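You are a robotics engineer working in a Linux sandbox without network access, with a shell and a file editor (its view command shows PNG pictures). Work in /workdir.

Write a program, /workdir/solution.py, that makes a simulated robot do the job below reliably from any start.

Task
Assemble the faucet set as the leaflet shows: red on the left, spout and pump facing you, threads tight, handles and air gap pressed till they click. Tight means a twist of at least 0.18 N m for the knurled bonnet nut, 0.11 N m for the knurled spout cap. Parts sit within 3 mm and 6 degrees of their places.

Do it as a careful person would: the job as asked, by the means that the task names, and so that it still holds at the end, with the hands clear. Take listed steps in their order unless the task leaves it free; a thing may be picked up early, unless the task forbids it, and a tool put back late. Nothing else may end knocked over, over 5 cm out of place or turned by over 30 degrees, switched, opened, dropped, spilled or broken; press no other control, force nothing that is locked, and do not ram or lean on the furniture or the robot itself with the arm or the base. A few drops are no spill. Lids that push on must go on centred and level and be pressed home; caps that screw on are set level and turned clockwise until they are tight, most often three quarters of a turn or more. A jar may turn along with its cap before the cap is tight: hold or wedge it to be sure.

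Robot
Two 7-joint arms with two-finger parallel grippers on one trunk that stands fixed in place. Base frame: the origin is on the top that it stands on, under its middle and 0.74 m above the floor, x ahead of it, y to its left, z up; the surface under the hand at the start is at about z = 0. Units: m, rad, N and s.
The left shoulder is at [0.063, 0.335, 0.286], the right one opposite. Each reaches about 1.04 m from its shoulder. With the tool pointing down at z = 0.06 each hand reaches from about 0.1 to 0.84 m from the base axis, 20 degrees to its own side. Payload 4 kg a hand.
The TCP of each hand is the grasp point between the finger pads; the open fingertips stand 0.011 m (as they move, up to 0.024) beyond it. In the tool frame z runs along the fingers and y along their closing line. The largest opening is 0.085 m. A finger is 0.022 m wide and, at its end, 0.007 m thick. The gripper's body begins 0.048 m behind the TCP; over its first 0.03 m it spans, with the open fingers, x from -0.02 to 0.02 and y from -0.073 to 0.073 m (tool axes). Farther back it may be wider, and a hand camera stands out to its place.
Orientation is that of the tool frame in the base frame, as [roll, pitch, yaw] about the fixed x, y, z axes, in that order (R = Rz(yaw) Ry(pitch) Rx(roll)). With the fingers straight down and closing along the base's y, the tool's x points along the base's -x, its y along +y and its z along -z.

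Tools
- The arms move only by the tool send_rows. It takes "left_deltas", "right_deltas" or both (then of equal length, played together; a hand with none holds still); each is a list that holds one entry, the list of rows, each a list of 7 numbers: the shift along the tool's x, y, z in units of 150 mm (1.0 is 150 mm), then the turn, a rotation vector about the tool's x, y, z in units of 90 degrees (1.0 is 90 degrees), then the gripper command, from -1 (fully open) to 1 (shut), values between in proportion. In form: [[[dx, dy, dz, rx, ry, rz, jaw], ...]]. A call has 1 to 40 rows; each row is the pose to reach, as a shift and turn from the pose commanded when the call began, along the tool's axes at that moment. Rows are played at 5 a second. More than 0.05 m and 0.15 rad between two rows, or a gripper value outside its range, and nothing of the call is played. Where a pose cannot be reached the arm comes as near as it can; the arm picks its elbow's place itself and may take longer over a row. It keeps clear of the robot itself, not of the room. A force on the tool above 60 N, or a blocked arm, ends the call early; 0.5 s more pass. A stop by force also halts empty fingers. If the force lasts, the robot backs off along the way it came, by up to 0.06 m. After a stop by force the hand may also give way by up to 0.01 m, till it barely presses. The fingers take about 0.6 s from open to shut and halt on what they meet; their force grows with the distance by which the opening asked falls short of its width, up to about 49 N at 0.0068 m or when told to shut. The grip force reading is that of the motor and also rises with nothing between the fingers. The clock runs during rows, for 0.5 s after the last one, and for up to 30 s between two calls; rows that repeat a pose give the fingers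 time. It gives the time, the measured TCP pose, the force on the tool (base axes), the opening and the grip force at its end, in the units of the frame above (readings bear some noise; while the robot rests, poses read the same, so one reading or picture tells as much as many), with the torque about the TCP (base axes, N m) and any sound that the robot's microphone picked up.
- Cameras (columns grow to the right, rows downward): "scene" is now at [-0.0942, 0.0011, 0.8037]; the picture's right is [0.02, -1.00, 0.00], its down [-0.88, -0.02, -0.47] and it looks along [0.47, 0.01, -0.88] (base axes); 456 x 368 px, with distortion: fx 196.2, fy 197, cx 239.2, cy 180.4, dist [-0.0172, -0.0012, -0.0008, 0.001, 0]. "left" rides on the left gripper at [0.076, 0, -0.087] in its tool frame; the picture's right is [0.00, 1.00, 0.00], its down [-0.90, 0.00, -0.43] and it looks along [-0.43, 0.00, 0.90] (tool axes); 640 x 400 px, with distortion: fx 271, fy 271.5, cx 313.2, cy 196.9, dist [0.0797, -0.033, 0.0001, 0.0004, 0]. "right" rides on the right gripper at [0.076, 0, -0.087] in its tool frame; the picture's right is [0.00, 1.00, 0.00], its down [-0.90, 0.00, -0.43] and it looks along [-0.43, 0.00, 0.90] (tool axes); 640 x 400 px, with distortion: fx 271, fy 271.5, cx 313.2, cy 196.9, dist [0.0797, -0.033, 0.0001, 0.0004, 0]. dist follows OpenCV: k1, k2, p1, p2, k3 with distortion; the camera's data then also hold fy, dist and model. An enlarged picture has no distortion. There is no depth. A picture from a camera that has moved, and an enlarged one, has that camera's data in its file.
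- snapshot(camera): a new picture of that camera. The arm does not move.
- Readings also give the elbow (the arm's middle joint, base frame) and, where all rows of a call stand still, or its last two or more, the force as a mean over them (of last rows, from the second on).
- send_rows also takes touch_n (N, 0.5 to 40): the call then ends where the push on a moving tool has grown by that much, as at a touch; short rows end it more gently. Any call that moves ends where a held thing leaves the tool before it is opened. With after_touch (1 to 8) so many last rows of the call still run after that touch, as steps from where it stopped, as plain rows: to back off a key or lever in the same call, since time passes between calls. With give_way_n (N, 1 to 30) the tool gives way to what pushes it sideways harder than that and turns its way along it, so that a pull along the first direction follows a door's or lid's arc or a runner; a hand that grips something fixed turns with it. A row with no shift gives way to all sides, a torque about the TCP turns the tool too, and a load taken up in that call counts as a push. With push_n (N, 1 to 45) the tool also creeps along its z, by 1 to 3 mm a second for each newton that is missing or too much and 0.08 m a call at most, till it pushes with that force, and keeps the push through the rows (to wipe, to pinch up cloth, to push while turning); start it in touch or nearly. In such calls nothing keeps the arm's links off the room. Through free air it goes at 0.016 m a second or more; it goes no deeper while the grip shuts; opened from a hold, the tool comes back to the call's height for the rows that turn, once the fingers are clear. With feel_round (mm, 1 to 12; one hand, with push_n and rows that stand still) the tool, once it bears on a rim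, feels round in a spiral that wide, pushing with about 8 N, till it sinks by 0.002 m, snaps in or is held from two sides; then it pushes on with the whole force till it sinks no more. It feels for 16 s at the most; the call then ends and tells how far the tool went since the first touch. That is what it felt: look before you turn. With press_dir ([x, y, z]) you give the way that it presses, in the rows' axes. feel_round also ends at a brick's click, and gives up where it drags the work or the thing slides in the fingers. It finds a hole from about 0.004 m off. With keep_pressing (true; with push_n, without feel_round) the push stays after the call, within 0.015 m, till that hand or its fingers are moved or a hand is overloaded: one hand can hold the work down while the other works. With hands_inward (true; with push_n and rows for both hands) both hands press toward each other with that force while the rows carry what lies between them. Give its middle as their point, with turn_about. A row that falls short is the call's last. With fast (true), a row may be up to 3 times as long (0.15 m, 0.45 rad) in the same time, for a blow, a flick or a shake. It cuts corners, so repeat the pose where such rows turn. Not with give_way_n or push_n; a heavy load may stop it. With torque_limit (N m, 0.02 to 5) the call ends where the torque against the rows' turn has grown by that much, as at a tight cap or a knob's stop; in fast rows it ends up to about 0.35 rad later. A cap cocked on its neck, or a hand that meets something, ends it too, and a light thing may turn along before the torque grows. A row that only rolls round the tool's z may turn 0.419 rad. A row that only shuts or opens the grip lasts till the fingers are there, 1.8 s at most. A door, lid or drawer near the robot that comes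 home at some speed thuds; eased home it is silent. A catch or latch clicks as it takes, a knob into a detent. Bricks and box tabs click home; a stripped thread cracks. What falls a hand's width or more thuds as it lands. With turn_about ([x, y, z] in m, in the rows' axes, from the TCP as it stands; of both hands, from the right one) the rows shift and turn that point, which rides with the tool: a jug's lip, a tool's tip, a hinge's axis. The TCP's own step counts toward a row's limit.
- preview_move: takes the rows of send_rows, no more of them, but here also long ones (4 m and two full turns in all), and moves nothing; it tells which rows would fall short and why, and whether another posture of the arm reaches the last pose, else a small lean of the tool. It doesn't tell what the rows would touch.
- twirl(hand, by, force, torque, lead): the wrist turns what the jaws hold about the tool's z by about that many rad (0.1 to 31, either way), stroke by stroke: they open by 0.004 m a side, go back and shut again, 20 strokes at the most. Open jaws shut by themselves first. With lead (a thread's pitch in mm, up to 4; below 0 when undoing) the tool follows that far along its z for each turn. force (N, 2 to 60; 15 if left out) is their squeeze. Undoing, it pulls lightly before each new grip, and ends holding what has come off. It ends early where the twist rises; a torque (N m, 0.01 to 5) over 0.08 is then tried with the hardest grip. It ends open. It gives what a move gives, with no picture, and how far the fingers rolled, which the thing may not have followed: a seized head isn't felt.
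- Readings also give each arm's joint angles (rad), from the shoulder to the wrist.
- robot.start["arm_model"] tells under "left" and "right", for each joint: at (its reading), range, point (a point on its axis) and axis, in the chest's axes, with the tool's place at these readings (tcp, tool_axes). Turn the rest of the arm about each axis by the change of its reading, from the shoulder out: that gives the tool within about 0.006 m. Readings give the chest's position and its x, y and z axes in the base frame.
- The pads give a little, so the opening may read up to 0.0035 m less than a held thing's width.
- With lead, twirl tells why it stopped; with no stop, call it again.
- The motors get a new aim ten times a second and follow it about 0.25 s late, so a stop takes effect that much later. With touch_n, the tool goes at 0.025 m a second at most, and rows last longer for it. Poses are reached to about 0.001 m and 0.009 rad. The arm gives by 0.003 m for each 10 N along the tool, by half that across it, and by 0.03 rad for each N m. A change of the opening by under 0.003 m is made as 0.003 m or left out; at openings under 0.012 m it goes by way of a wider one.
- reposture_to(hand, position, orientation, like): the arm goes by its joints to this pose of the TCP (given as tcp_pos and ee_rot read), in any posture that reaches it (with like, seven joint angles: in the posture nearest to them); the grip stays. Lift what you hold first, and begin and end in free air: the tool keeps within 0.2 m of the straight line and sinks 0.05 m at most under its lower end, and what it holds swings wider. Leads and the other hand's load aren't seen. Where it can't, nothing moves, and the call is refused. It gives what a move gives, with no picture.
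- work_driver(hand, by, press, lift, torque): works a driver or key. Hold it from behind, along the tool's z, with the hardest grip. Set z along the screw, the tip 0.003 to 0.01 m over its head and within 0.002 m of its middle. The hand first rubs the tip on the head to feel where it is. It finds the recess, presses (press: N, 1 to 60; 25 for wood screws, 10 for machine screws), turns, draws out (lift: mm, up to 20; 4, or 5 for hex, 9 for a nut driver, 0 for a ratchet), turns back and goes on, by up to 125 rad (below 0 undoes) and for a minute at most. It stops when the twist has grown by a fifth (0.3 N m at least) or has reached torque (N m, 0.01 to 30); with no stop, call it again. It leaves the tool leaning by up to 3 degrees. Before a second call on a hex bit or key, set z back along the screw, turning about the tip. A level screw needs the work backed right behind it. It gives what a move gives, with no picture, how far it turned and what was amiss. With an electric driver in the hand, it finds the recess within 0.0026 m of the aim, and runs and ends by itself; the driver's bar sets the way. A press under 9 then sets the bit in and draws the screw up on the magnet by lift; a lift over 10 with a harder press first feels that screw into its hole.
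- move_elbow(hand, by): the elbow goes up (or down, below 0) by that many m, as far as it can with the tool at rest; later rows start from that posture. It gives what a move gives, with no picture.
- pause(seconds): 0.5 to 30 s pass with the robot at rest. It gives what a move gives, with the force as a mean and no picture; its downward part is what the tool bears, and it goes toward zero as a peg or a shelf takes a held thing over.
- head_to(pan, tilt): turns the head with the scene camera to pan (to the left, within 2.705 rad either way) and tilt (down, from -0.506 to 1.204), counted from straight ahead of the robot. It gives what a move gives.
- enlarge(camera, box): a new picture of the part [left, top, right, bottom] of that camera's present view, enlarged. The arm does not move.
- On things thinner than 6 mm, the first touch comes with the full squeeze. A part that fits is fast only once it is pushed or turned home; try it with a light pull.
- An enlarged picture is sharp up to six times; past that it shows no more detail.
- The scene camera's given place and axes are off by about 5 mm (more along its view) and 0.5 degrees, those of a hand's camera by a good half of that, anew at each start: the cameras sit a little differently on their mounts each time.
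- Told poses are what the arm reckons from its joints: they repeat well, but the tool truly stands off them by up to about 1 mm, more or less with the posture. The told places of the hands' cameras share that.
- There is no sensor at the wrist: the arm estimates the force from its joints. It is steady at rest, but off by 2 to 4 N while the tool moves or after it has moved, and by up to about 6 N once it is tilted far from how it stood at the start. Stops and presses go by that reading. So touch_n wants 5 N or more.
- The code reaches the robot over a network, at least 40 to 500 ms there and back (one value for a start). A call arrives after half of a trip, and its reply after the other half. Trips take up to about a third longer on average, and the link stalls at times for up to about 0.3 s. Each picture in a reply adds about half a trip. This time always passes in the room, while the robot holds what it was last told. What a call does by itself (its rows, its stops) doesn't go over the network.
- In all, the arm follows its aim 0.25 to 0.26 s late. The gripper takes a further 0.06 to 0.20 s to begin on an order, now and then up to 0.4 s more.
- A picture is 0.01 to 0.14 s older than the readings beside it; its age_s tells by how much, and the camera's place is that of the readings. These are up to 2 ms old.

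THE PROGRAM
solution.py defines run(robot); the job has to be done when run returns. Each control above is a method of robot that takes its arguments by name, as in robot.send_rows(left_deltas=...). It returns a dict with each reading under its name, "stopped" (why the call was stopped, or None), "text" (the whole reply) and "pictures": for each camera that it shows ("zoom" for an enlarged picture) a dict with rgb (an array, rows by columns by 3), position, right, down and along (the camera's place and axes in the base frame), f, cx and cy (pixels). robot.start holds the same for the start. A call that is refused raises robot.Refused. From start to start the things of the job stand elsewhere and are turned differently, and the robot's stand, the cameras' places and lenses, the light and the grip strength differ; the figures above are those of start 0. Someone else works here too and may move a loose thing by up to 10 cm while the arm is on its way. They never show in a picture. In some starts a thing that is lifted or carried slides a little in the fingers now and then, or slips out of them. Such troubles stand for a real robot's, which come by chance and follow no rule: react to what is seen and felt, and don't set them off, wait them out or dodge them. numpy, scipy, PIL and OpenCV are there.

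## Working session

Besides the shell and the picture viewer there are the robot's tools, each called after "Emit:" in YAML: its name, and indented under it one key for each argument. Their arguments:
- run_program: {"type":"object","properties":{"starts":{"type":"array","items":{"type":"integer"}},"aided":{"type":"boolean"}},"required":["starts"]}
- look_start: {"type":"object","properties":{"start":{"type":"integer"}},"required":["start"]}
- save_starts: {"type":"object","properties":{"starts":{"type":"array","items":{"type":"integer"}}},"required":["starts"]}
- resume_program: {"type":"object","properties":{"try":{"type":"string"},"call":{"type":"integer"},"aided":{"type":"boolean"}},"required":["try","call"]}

Start 0 reads:
time_s: 0.0
left_tcp_pos: [0.3496, 0.1376, 0.4391]
left_ee_rot: [3.141, 0.0, 3.14]
left_wrist_force: [0.0, 0.0, 0.0]
left_wrist_torque: [0.0, 0.0, 0.0]
left_grip_width: 0.0853
left_finger_force: 0.1
left_joint angles: [0.557, 0.087, -0.028, 1.344, 0.002, 1.71, 2.559]
left_elbow: [0.094, 0.3151, 0.705]
right_tcp_pos: [0.4176, -0.1923, 0.3643]
right_ee_rot: [3.141, 0.0, -3.141]
right_wrist_force: [0.0, 0.0, 0.0]
right_wrist_torque: [0.0, 0.0, 0.0]
right_grip_width: 0.0853
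right_finger_force: 0.1
right_joint angles: [-0.269, 0.251, -0.827, 1.47, 0.185, 1.501, 2.585]
right_elbow: [0.1551, -0.3638, 0.6941]
chest position: [0.0002, 0.0002, 0.2858]
chest axes: [[1.0, 0.0, 0.0], [0.0, 1.0, 0.0], [0.0, 0.0, 1.0]]
head pan, tilt: [0.017, 1.086]
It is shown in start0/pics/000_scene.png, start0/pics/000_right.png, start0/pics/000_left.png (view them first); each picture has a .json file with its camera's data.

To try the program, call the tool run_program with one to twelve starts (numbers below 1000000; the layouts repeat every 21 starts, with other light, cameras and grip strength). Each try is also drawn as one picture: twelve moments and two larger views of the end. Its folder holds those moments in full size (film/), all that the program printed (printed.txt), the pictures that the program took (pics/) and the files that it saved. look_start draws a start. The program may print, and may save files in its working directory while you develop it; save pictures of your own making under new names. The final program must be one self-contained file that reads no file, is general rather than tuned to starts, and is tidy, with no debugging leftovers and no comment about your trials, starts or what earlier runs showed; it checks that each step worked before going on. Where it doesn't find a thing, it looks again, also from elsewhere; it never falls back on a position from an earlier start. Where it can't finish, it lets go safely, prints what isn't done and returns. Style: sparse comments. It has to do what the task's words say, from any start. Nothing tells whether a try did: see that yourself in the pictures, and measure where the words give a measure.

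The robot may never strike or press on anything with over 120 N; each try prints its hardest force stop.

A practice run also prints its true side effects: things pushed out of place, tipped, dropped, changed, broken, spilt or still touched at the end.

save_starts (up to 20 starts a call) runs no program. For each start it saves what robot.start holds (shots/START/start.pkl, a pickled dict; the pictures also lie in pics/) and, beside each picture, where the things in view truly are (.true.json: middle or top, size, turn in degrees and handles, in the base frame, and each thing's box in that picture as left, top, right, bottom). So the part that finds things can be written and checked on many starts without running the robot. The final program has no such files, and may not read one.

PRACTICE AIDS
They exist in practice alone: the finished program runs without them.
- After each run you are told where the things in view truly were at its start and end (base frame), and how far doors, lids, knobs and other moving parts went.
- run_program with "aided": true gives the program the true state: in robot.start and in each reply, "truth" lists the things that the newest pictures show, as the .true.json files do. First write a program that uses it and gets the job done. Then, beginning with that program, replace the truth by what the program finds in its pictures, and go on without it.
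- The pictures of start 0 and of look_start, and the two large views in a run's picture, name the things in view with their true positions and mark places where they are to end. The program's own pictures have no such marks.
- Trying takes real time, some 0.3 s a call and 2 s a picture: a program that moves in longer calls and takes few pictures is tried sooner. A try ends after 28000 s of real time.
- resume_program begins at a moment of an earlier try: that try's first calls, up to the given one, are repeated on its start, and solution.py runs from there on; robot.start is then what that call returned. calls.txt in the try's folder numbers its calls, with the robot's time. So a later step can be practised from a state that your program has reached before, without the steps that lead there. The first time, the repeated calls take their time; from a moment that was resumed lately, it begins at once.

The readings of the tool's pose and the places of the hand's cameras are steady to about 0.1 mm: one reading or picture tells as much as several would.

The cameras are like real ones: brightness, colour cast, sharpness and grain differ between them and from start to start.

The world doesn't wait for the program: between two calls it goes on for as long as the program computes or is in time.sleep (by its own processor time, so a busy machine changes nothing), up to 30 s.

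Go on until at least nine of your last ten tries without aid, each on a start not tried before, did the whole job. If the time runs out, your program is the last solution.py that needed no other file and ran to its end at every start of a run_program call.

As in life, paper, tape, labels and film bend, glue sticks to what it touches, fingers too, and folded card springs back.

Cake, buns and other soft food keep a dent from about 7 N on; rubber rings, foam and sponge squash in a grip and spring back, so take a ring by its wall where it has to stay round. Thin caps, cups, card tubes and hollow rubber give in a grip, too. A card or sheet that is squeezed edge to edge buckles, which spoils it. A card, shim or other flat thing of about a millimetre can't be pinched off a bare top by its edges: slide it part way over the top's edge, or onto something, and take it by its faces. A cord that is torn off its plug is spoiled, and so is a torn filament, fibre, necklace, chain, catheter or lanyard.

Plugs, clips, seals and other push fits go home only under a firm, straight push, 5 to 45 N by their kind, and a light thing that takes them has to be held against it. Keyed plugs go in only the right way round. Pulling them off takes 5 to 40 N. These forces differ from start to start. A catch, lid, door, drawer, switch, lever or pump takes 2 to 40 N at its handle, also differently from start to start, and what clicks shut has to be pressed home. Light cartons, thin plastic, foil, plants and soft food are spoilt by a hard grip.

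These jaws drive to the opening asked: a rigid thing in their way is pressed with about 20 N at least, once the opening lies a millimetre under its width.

```bash
cd /workdir && ls -laR . | head -50 && cat start0/pics/*.json
```

```text
.:
total 16
drwxr-xr-x  4 agent agent 4096 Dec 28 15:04 .
drwxr-xr-x 22 root  root  4096 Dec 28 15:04 ..
drwxr-xr-x  2 agent agent 4096 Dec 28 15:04 pics
drwxr-xr-x  3 agent agent 4096 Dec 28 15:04 start0

./pics:
total 8
drwxr-xr-x 2 agent agent 4096 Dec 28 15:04 .
drwxr-xr-x 4 agent agent 4096 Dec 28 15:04 ..

./start0:
total 12
drwxr-xr-x 3 agent agent 4096 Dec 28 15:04 .
drwxr-xr-x 4 agent agent 4096 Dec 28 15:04 ..
drwxr-xr-x 2 agent agent 4096 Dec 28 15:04 pics

./start0/pics:
total 1088
drwxr-xr-x 2 agent agent   4096 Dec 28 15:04 .
drwxr-xr-x 3 agent agent   4096 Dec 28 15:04 ..
-rw-r--r-- 1 agent agent    272 Jan  1  1970 000_left.json
-rw-r--r-- 1 agent agent 415186 Jan  1  1970 000_left.png
-rw-r--r-- 1 agent agent    271 Jan  1  1970 000_right.json
-rw-r--r-- 1 agent agent 415405 Jan  1  1970 000_right.png
-rw-r--r-- 1 agent agent    278 Jan  1  1970 000_scene.json
-rw-r--r-- 1 agent agent 256603 Jan  1  1970 000_scene.png
{"position": [0.2727, 0.1374, 0.5256], "right": [0.0011, 1.0, 0.0001], "down": [0.9034, -0.001, 0.4289], "along": [0.4289, -0.0004, -0.9034], "f": 271.0, "cx": 313.2, "cy": 196.9, "fy": 271.5, "dist": [0.0797, -0.033, 0.0001, 0.0004, 0], "model": "radial", "age_s": 0.103}{"position": [0.3426, -0.1938, 0.4495], "right": [0.0001, 1.0, 0.0012], "down": [0.903, -0.0006, 0.4296], "along": [0.4296, 0.0011, -0.903], "f": 271.0, "cx": 313.2, "cy": 196.9, "fy": 271.5, "dist": [0.0797, -0.033, 0.0001, 0.0004, 0], "model": "radial", "age_s": 0.113}{"position": [-0.0942, 0.0011, 0.8037], "right": [0.0177, -0.9998, 0.0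], "down": [-0.8842, -0.0156, -0.4669], "along": [0.4669, 0.0083, -0.8843], "f": 196.2, "cx": 239.2, "cy": 180.4, "fy": 197.0, "dist": [-0.0172, -0.0012, -0.0008, 0.001, 0], "model": "radial", "age_s": 0.122}
```

View /workdir/start0/pics/000_scene.png

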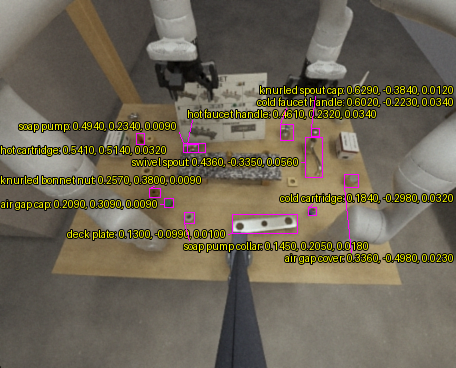

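View /workdir/start0/pics/000_right.png

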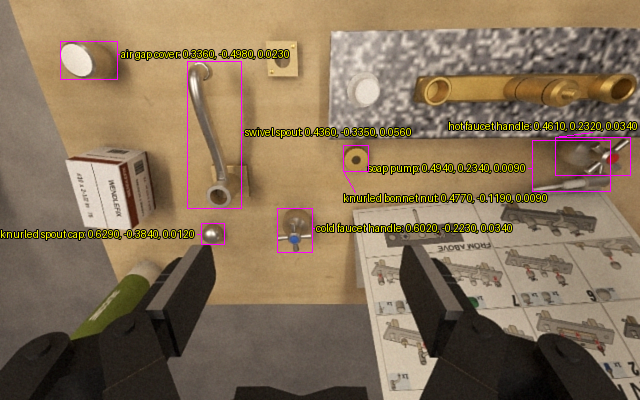

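View /workdir/start0/pics/000_left.png

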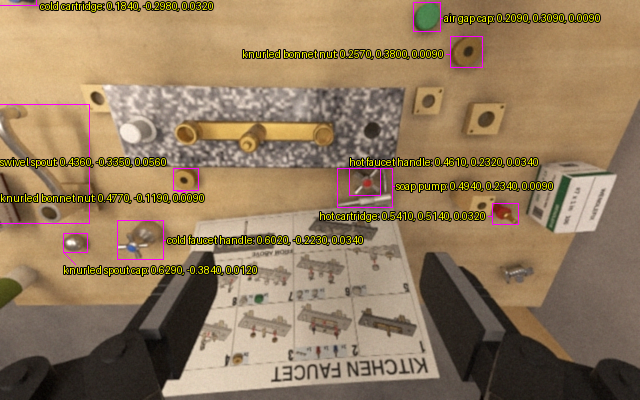

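Emit:
save_starts:
  starts: [0,1,2,3,4,5,6,7,8,9,10,11,12,13,14,15,16,17,18,19]

```text
shots/0: start.pkl, pics/000_scene.true.json, pics/000_right.true.json, pics/000_left.true.json
shots/1: start.pkl, pics/000_scene.true.json, pics/000_right.true.json, pics/000_left.true.json
shots/2: start.pkl, pics/000_scene.true.json, pics/000_right.true.json, pics/000_left.true.json
shots/3: start.pkl, pics/000_scene.true.json, pics/000_right.true.json, pics/000_left.true.json
shots/4: start.pkl, pics/000_scene.true.json, pics/000_right.true.json, pics/000_left.true.json
shots/5: start.pkl, pics/000_scene.true.json, pics/000_right.true.json, pics/000_left.true.json
shots/6: start.pkl, pics/000_scene.true.json, pics/000_right.true.json, pics/000_left.true.json
shots/7: start.pkl, pics/000_scene.true.json, pics/000_right.true.json, pics/000_left.true.json
shots/8: start.pkl, pics/000_scene.true.json, pics/000_right.true.json, pics/000_left.true.json
shots/9: start.pkl, pics/000_scene.true.json, pics/000_right.true.json, pics/000_left.true.json
shots/10: start.pkl, pics/000_scene.true.json, pics/000_right.true.json, pics/000_left.true.json
shots/11: start.pkl, pics/000_scene.true.json, pics/000_right.true.json, pics/000_left.true.json
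shots/12: start.pkl, pics/000_scene.true.json, pics/000_right.true.json, pics/000_left.true.json
shots/13: start.pkl, pics/000_scene.true.json, pics/000_right.true.json, pics/000_left.true.json
shots/14: start.pkl, pics/000_scene.true.json, pics/000_right.true.json, pics/000_left.true.json
shots/15: start.pkl, pics/000_scene.true.json, pics/000_right.true.json, pics/000_left.true.json
shots/16: start.pkl, pics/000_scene.true.json, pics/000_right.true.json, pics/000_left.true.json
shots/17: start.pkl, pics/000_scene.true.json, pics/000_right.true.json, pics/000_left.true.json
shots/18: start.pkl, pics/000_scene.true.json, pics/000_right.true.json, pics/000_left.true.json
shots/19: start.pkl, pics/000_scene.true.json, pics/000_right.true.json, pics/000_left.true.json
```

```bash
cd /workdir && ls -R shots | head -40; nproc; free -g; python3 -V; pip list 2>/dev/null
```

```text
shots:
0
1
10
11
12
13
14
15
16
17
18
19
2
3
4
5
6
7
8
9

shots/0:
pics
start.pkl

shots/0/pics:
000_left.json
000_left.png
000_left.true.json
000_right.json
000_right.png
000_right.true.json
000_scene.json
000_scene.png
000_scene.true.json

shots/1:
pics
start.pkl
2
               total        used        free      shared  buff/cache   available
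Mem:               3           0           3           0           0           3
Swap:              0           0           0
Python 3.13.15
```

```bash
cd /workdir && cat shots/0/pics/000_scene.true.json; echo; python3 -c "
import pickle,numpy,scipy,cv2,PIL
print(numpy.__version__,scipy.__version__,cv2.__version__,PIL.__version__)
d=pickle.load(open('shots/0/start.pkl','rb'))
for k,v in d.items():
    if k=='pictures':
        for c,p in v.items(): print(c,{a:(b.shape if hasattr(b,'shape') and a=='rgb' else b) for a,b in p.items()})
    else: print(k,v)
"; python3 -c "import torch" ; python3 -c "import sklearn"; python3 -c "import matplotlib"; which gcc g++ cc; ls $(python3 -c "import numpy,os;print(os.path.dirname(os.path.dirname(numpy.__file__)))")
```

```text
{"time_s": 0.0, "things": [{"name": "hot cartridge", "centre": [0.541, 0.514, 0.032], "size": [0.027, 0.027, 0.064], "yaw": 137.0, "tilt": 0, "foot_top_z": [0.0, 0.064], "box": [136, 133, 144, 144]}, {"name": "cold cartridge", "centre": [0.184, -0.298, 0.032], "size": [0.027, 0.027, 0.064], "yaw": -27.0, "tilt": 0, "foot_top_z": [0.0, 0.064], "box": [308, 207, 316, 215]}, {"name": "deck plate", "centre": [0.13, -0.099, 0.01], "size": [0.26, 0.056, 0.02], "yaw": -82.0, "tilt": 0, "foot_top_z": [0.0, 0.02], "box": [232, 214, 297, 233]}, {"name": "swivel spout", "centre": [0.436, -0.335, 0.056], "size": [0.038, 0.202, 0.096], "yaw": -90.0, "tilt": 3, "foot_top_z": [0.002, 0.11], "box": [305, 137, 322, 177]}, {"name": "soap pump collar", "centre": [0.145, 0.205, 0.018], "size": [0.04, 0.038, 0.036], "yaw": -131.0, "tilt": 0, "foot_top_z": [0.0, 0.036], "box": [184, 212, 194, 223]}, {"name": "soap pump", "centre": [0.494, 0.234, 0.009], "size": [0.026, 0.087, 0.109], "yaw": -170.0, "tilt": 90, "foot_top_z": [-0.01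, 0.028], "box": [183, 143, 205, 152]}, {"name": "knurled bonnet nut", "centre": [0.257, 0.38, 0.009], "size": [0.041, 0.041, 0.018], "yaw": -17.0, "tilt": 0, "foot_top_z": [0.0, 0.018], "box": [149, 188, 160, 197]}, {"name": "hot faucet handle", "centre": [0.461, 0.232, 0.034], "size": [0.058, 0.058, 0.067], "yaw": 53.0, "tilt": 0, "foot_top_z": [0.0, 0.067], "box": [187, 144, 198, 152]}, {"name": "knurled bonnet nut", "centre": [0.477, -0.119, 0.009], "size": [0.041, 0.041, 0.018], "yaw": -177.0, "tilt": 0, "foot_top_z": [0.0, 0.018]}, {"name": "cold faucet handle", "centre": [0.602, -0.223, 0.034], "size": [0.058, 0.058, 0.067], "yaw": -175.0, "tilt": 0, "foot_top_z": [0.0, 0.067], "box": [280, 124, 293, 140]}, {"name": "knurled spout cap", "centre": [0.629, -0.384, 0.012], "size": [0.037, 0.037, 0.024], "yaw": 103.0, "tilt": 0, "foot_top_z": [0.0, 0.024], "box": [311, 128, 319, 136]}, {"name": "air gap cap", "centre": [0.209, 0.309, 0.009], "size": [0.035, 0.035, 0.018], "yaw": -9.0, "tilt": 0, "foot_top_z": [0.0, 0.018], "box": [164, 198, 173, 207]}, {"name": "air gap cover", "centre": [0.336, -0.498, 0.023], "size": [0.043, 0.043, 0.046], "yaw": 6.0, "tilt": 0, "foot_top_z": [0.0, 0.046], "box": [344, 174, 358, 187]}]}
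2.3.5 1.16.1 4.12.0 12.3.0
stopped None
text time_s: 0.0
left_tcp_pos: [0.3496, 0.1376, 0.4391]
left_ee_rot: [3.141, 0.0, 3.14]
left_wrist_force: [0.0, 0.0, 0.0]
left_wrist_torque: [0.0, 0.0, 0.0]
left_grip_width: 0.0853
left_finger_force: 0.1
left_joint angles: [0.557, 0.087, -0.028, 1.344, 0.002, 1.71, 2.559]
left_elbow: [0.094, 0.3151, 0.705]
right_tcp_pos: [0.4176, -0.1923, 0.3643]
right_ee_rot: [3.141, 0.0, -3.141]
right_wrist_force: [0.0, 0.0, 0.0]
right_wrist_torque: [0.0, 0.0, 0.0]
right_grip_width: 0.0853
right_finger_force: 0.1
right_joint angles: [-0.269, 0.251, -0.827, 1.47, 0.185, 1.501, 2.585]
right_elbow: [0.1551, -0.3638, 0.6941]
chest position: [0.0002, 0.0002, 0.2858]
chest axes: [[1.0, 0.0, 0.0], [0.0, 1.0, 0.0], [0.0, 0.0, 1.0]]
head pan, tilt: [0.017, 1.086]
time_s 0.0
left_tcp_pos [0.3496, 0.1376, 0.4391]
left_ee_rot [3.141, 0.0, 3.14]
left_wrist_force [0.0, 0.0, 0.0]
left_wrist_torque [0.0, 0.0, 0.0]
left_grip_width 0.0853
left_finger_force 0.1
left_joint angles [0.557, 0.087, -0.028, 1.344, 0.002, 1.71, 2.559]
left_elbow [0.094, 0.3151, 0.705]
right_tcp_pos [0.4176, -0.1923, 0.3643]
right_ee_rot [3.141, 0.0, -3.141]
right_wrist_force [0.0, 0.0, 0.0]
right_wrist_torque [0.0, 0.0, 0.0]
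right_grip_width 0.0853
right_finger_force 0.1
right_joint angles [-0.269, 0.251, -0.827, 1.47, 0.185, 1.501, 2.585]
right_elbow [0.1551, -0.3638, 0.6941]
chest position [0.0002, 0.0002, 0.2858]
chest axes [[1.0, 0.0, 0.0], [0.0, 1.0, 0.0], [0.0, 0.0, 1.0]]
head pan, tilt [0.017, 1.086]
scene {'position': array([-0.0942,  0.0011,  0.8037]), 'right': array([ 0.0177, -0.9998,  0.    ]), 'down': array([-0.8842, -0.0156, -0.4669]), 'along': array([ 0.4669,  0.0083, -0.8843]), 'f': 196.2, 'cx': 239.2, 'cy': 180.4, 'fy': 197.0, 'dist': array([-0.0172, -0.0012, -0.0008,  0.001 ,  0.    ]), 'model': 'radial', 'age_s': 0.122, 'rgb': (368, 456, 3)}
right {'position': array([ 0.3426, -0.1938,  0.4495]), 'right': array([1.0e-04, 1.0e+00, 1.2e-03]), 'down': array([ 9.030e-01, -6.000e-04,  4.296e-01]), 'along': array([ 0.4296,  0.0011, -0.903 ]), 'f': 271.0, 'cx': 313.2, 'cy': 196.9, 'fy': 271.5, 'dist': array([ 0.0797, -0.033 ,  0.0001,  0.0004,  0.    ]), 'model': 'radial', 'age_s': 0.113, 'rgb': (400, 640, 3)}
left {'position': array([0.2727, 0.1374, 0.5256]), 'right': array([1.1e-03, 1.0e+00, 1.0e-04]), 'down': array([ 0.9034, -0.001 ,  0.4289]), 'along': array([ 4.289e-01, -4.000e-04, -9.034e-01]), 'f': 271.0, 'cx': 313.2, 'cy': 196.9, 'fy': 271.5, 'dist': array([ 0.0797, -0.033 ,  0.0001,  0.0004,  0.    ]), 'model': 'radial', 'age_s': 0.103, 'rgb': (400, 640, 3)}
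arm_model {'left': {'at': [0.55659, 0.08779, -0.02827, 1.34338, 0.00175, 1.71095, 2.55813], 'range': [[-3.05433, 3.05433], [-2.19911, 2.19911], [-3.05433, 3.05433], [0.03491, 2.53073], [-3.05433, 3.05433], [-2.04204, 2.04204], [-3.05433, 3.05433]], 'point': [[0.06, 0.33, -0.1283], [0.0628, 0.3346, 0.0], [0.0819, 0.3302, 0.2096], [0.094, 0.3152, 0.4192], [0.2626, 0.196, 0.4482], [0.35, 0.138, 0.463], [0.3498, 0.1378, 0.2955]], 'axis': [[0.0, 0.0, -1.0], [0.5282, 0.8491, 0.0], [0.0745, -0.0463, 0.9961], [0.552, 0.8339, -0.0025], [0.826, -0.5463, 0.1392], [0.5517, 0.834, -0.0007], [-0.0008, -0.0002, -1.0]], 'slides': [False, False, False, False, False, False, False], 'tcp': [0.3497, 0.1378, 0.1535], 'tool_axes': [[-1.0, 0.0009, 0.0009], [0.0009, 1.0, -0.0002], [-0.0008, -0.0002, -1.0]]}, 'right': {'at': [-0.26791, 0.25203, -0.82711, 1.46922, 0.18431, 1.50081, 2.58553], 'range': [[-3.05433, 3.05433], [-2.19911, 2.19911], [-3.05433, 3.05433], [0.03491, 2.53073], [-3.05433, 3.05433], [-2.04204, 2.04204], [-3.05433, 3.05433]], 'point': [[0.06, -0.33, -0.1283], [0.0586, -0.3352, 0.0], [0.1075, -0.3552, 0.2038], [0.1548, -0.3637, 0.4087], [0.3281, -0.2486, 0.3953], [0.4178, -0.1927, 0.3879], [0.4177, -0.1924, 0.2205]], 'axis': [[0.0, 0.0, 1.0], [0.2648, 0.9643, 0.0], [-0.2404, 0.066, -0.9684], [-0.5081, 0.8415, 0.1835], [-0.8472, -0.5267, 0.0697], [-0.5279, 0.8493, 0.0006], [0.0002, -0.0006, 1.0]], 'slides': [False, False, False, False, False, False, False], 'tcp': [0.4176, -0.1923, 0.0784], 'tool_axes': [[-1.0, -0.0001, 0.0002], [-0.0001, 1.0, 0.0006], [-0.0002, 0.0006, -1.0]]}}
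OpenGL
PIL
__pycache__
absl
absl_py-2.2.2.dist-info
etils
etils-1.12.0.dist-info
fsspec
fsspec-2024.12.0.dist-info
glfw
glfw-2.10.0.dist-info
importlib_resources
importlib_resources-6.4.4.dist-info
mujoco
mujoco-3.10.0.dist-info
mujoco.libs
numpy
numpy-2.3.5.dist-info
numpy.libs
pillow-12.3.0.dist-info
pillow.libs
pyopengl-3.1.10.dist-info
scipy
scipy-1.16.1.dist-info
scipy.libs
typing_extensions-4.15.0.dist-info
typing_extensions.py
zipp
zipp-3.21.0.dist-infoTraceback (most recent call last):
  File "<string>", line 1, in <module>
    import torch
ModuleNotFoundError: No module named 'torch'
Traceback (most recent call last):
  File "<string>", line 1, in <module>
    import sklearn
ModuleNotFoundError: No module named 'sklearn'
Traceback (most recent call last):
  File "<string>", line 1, in <module>
    import matplotlib
ModuleNotFoundError: No module named 'matplotlib'
which: no gcc in (/usr/local/sbin:/usr/local/bin:/usr/sbin:/usr/bin:/sbin:/bin)
which: no g++ in (/usr/local/sbin:/usr/local/bin:/usr/sbin:/usr/bin:/sbin:/bin)
which: no cc in (/usr/local/sbin:/usr/local/bin:/usr/sbin:/usr/bin:/sbin:/bin)
```

Emit:
save_starts:
  starts: [20]

```text
shots/20: start.pkl, pics/000_scene.true.json, pics/000_right.true.json, pics/000_left.true.json
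```

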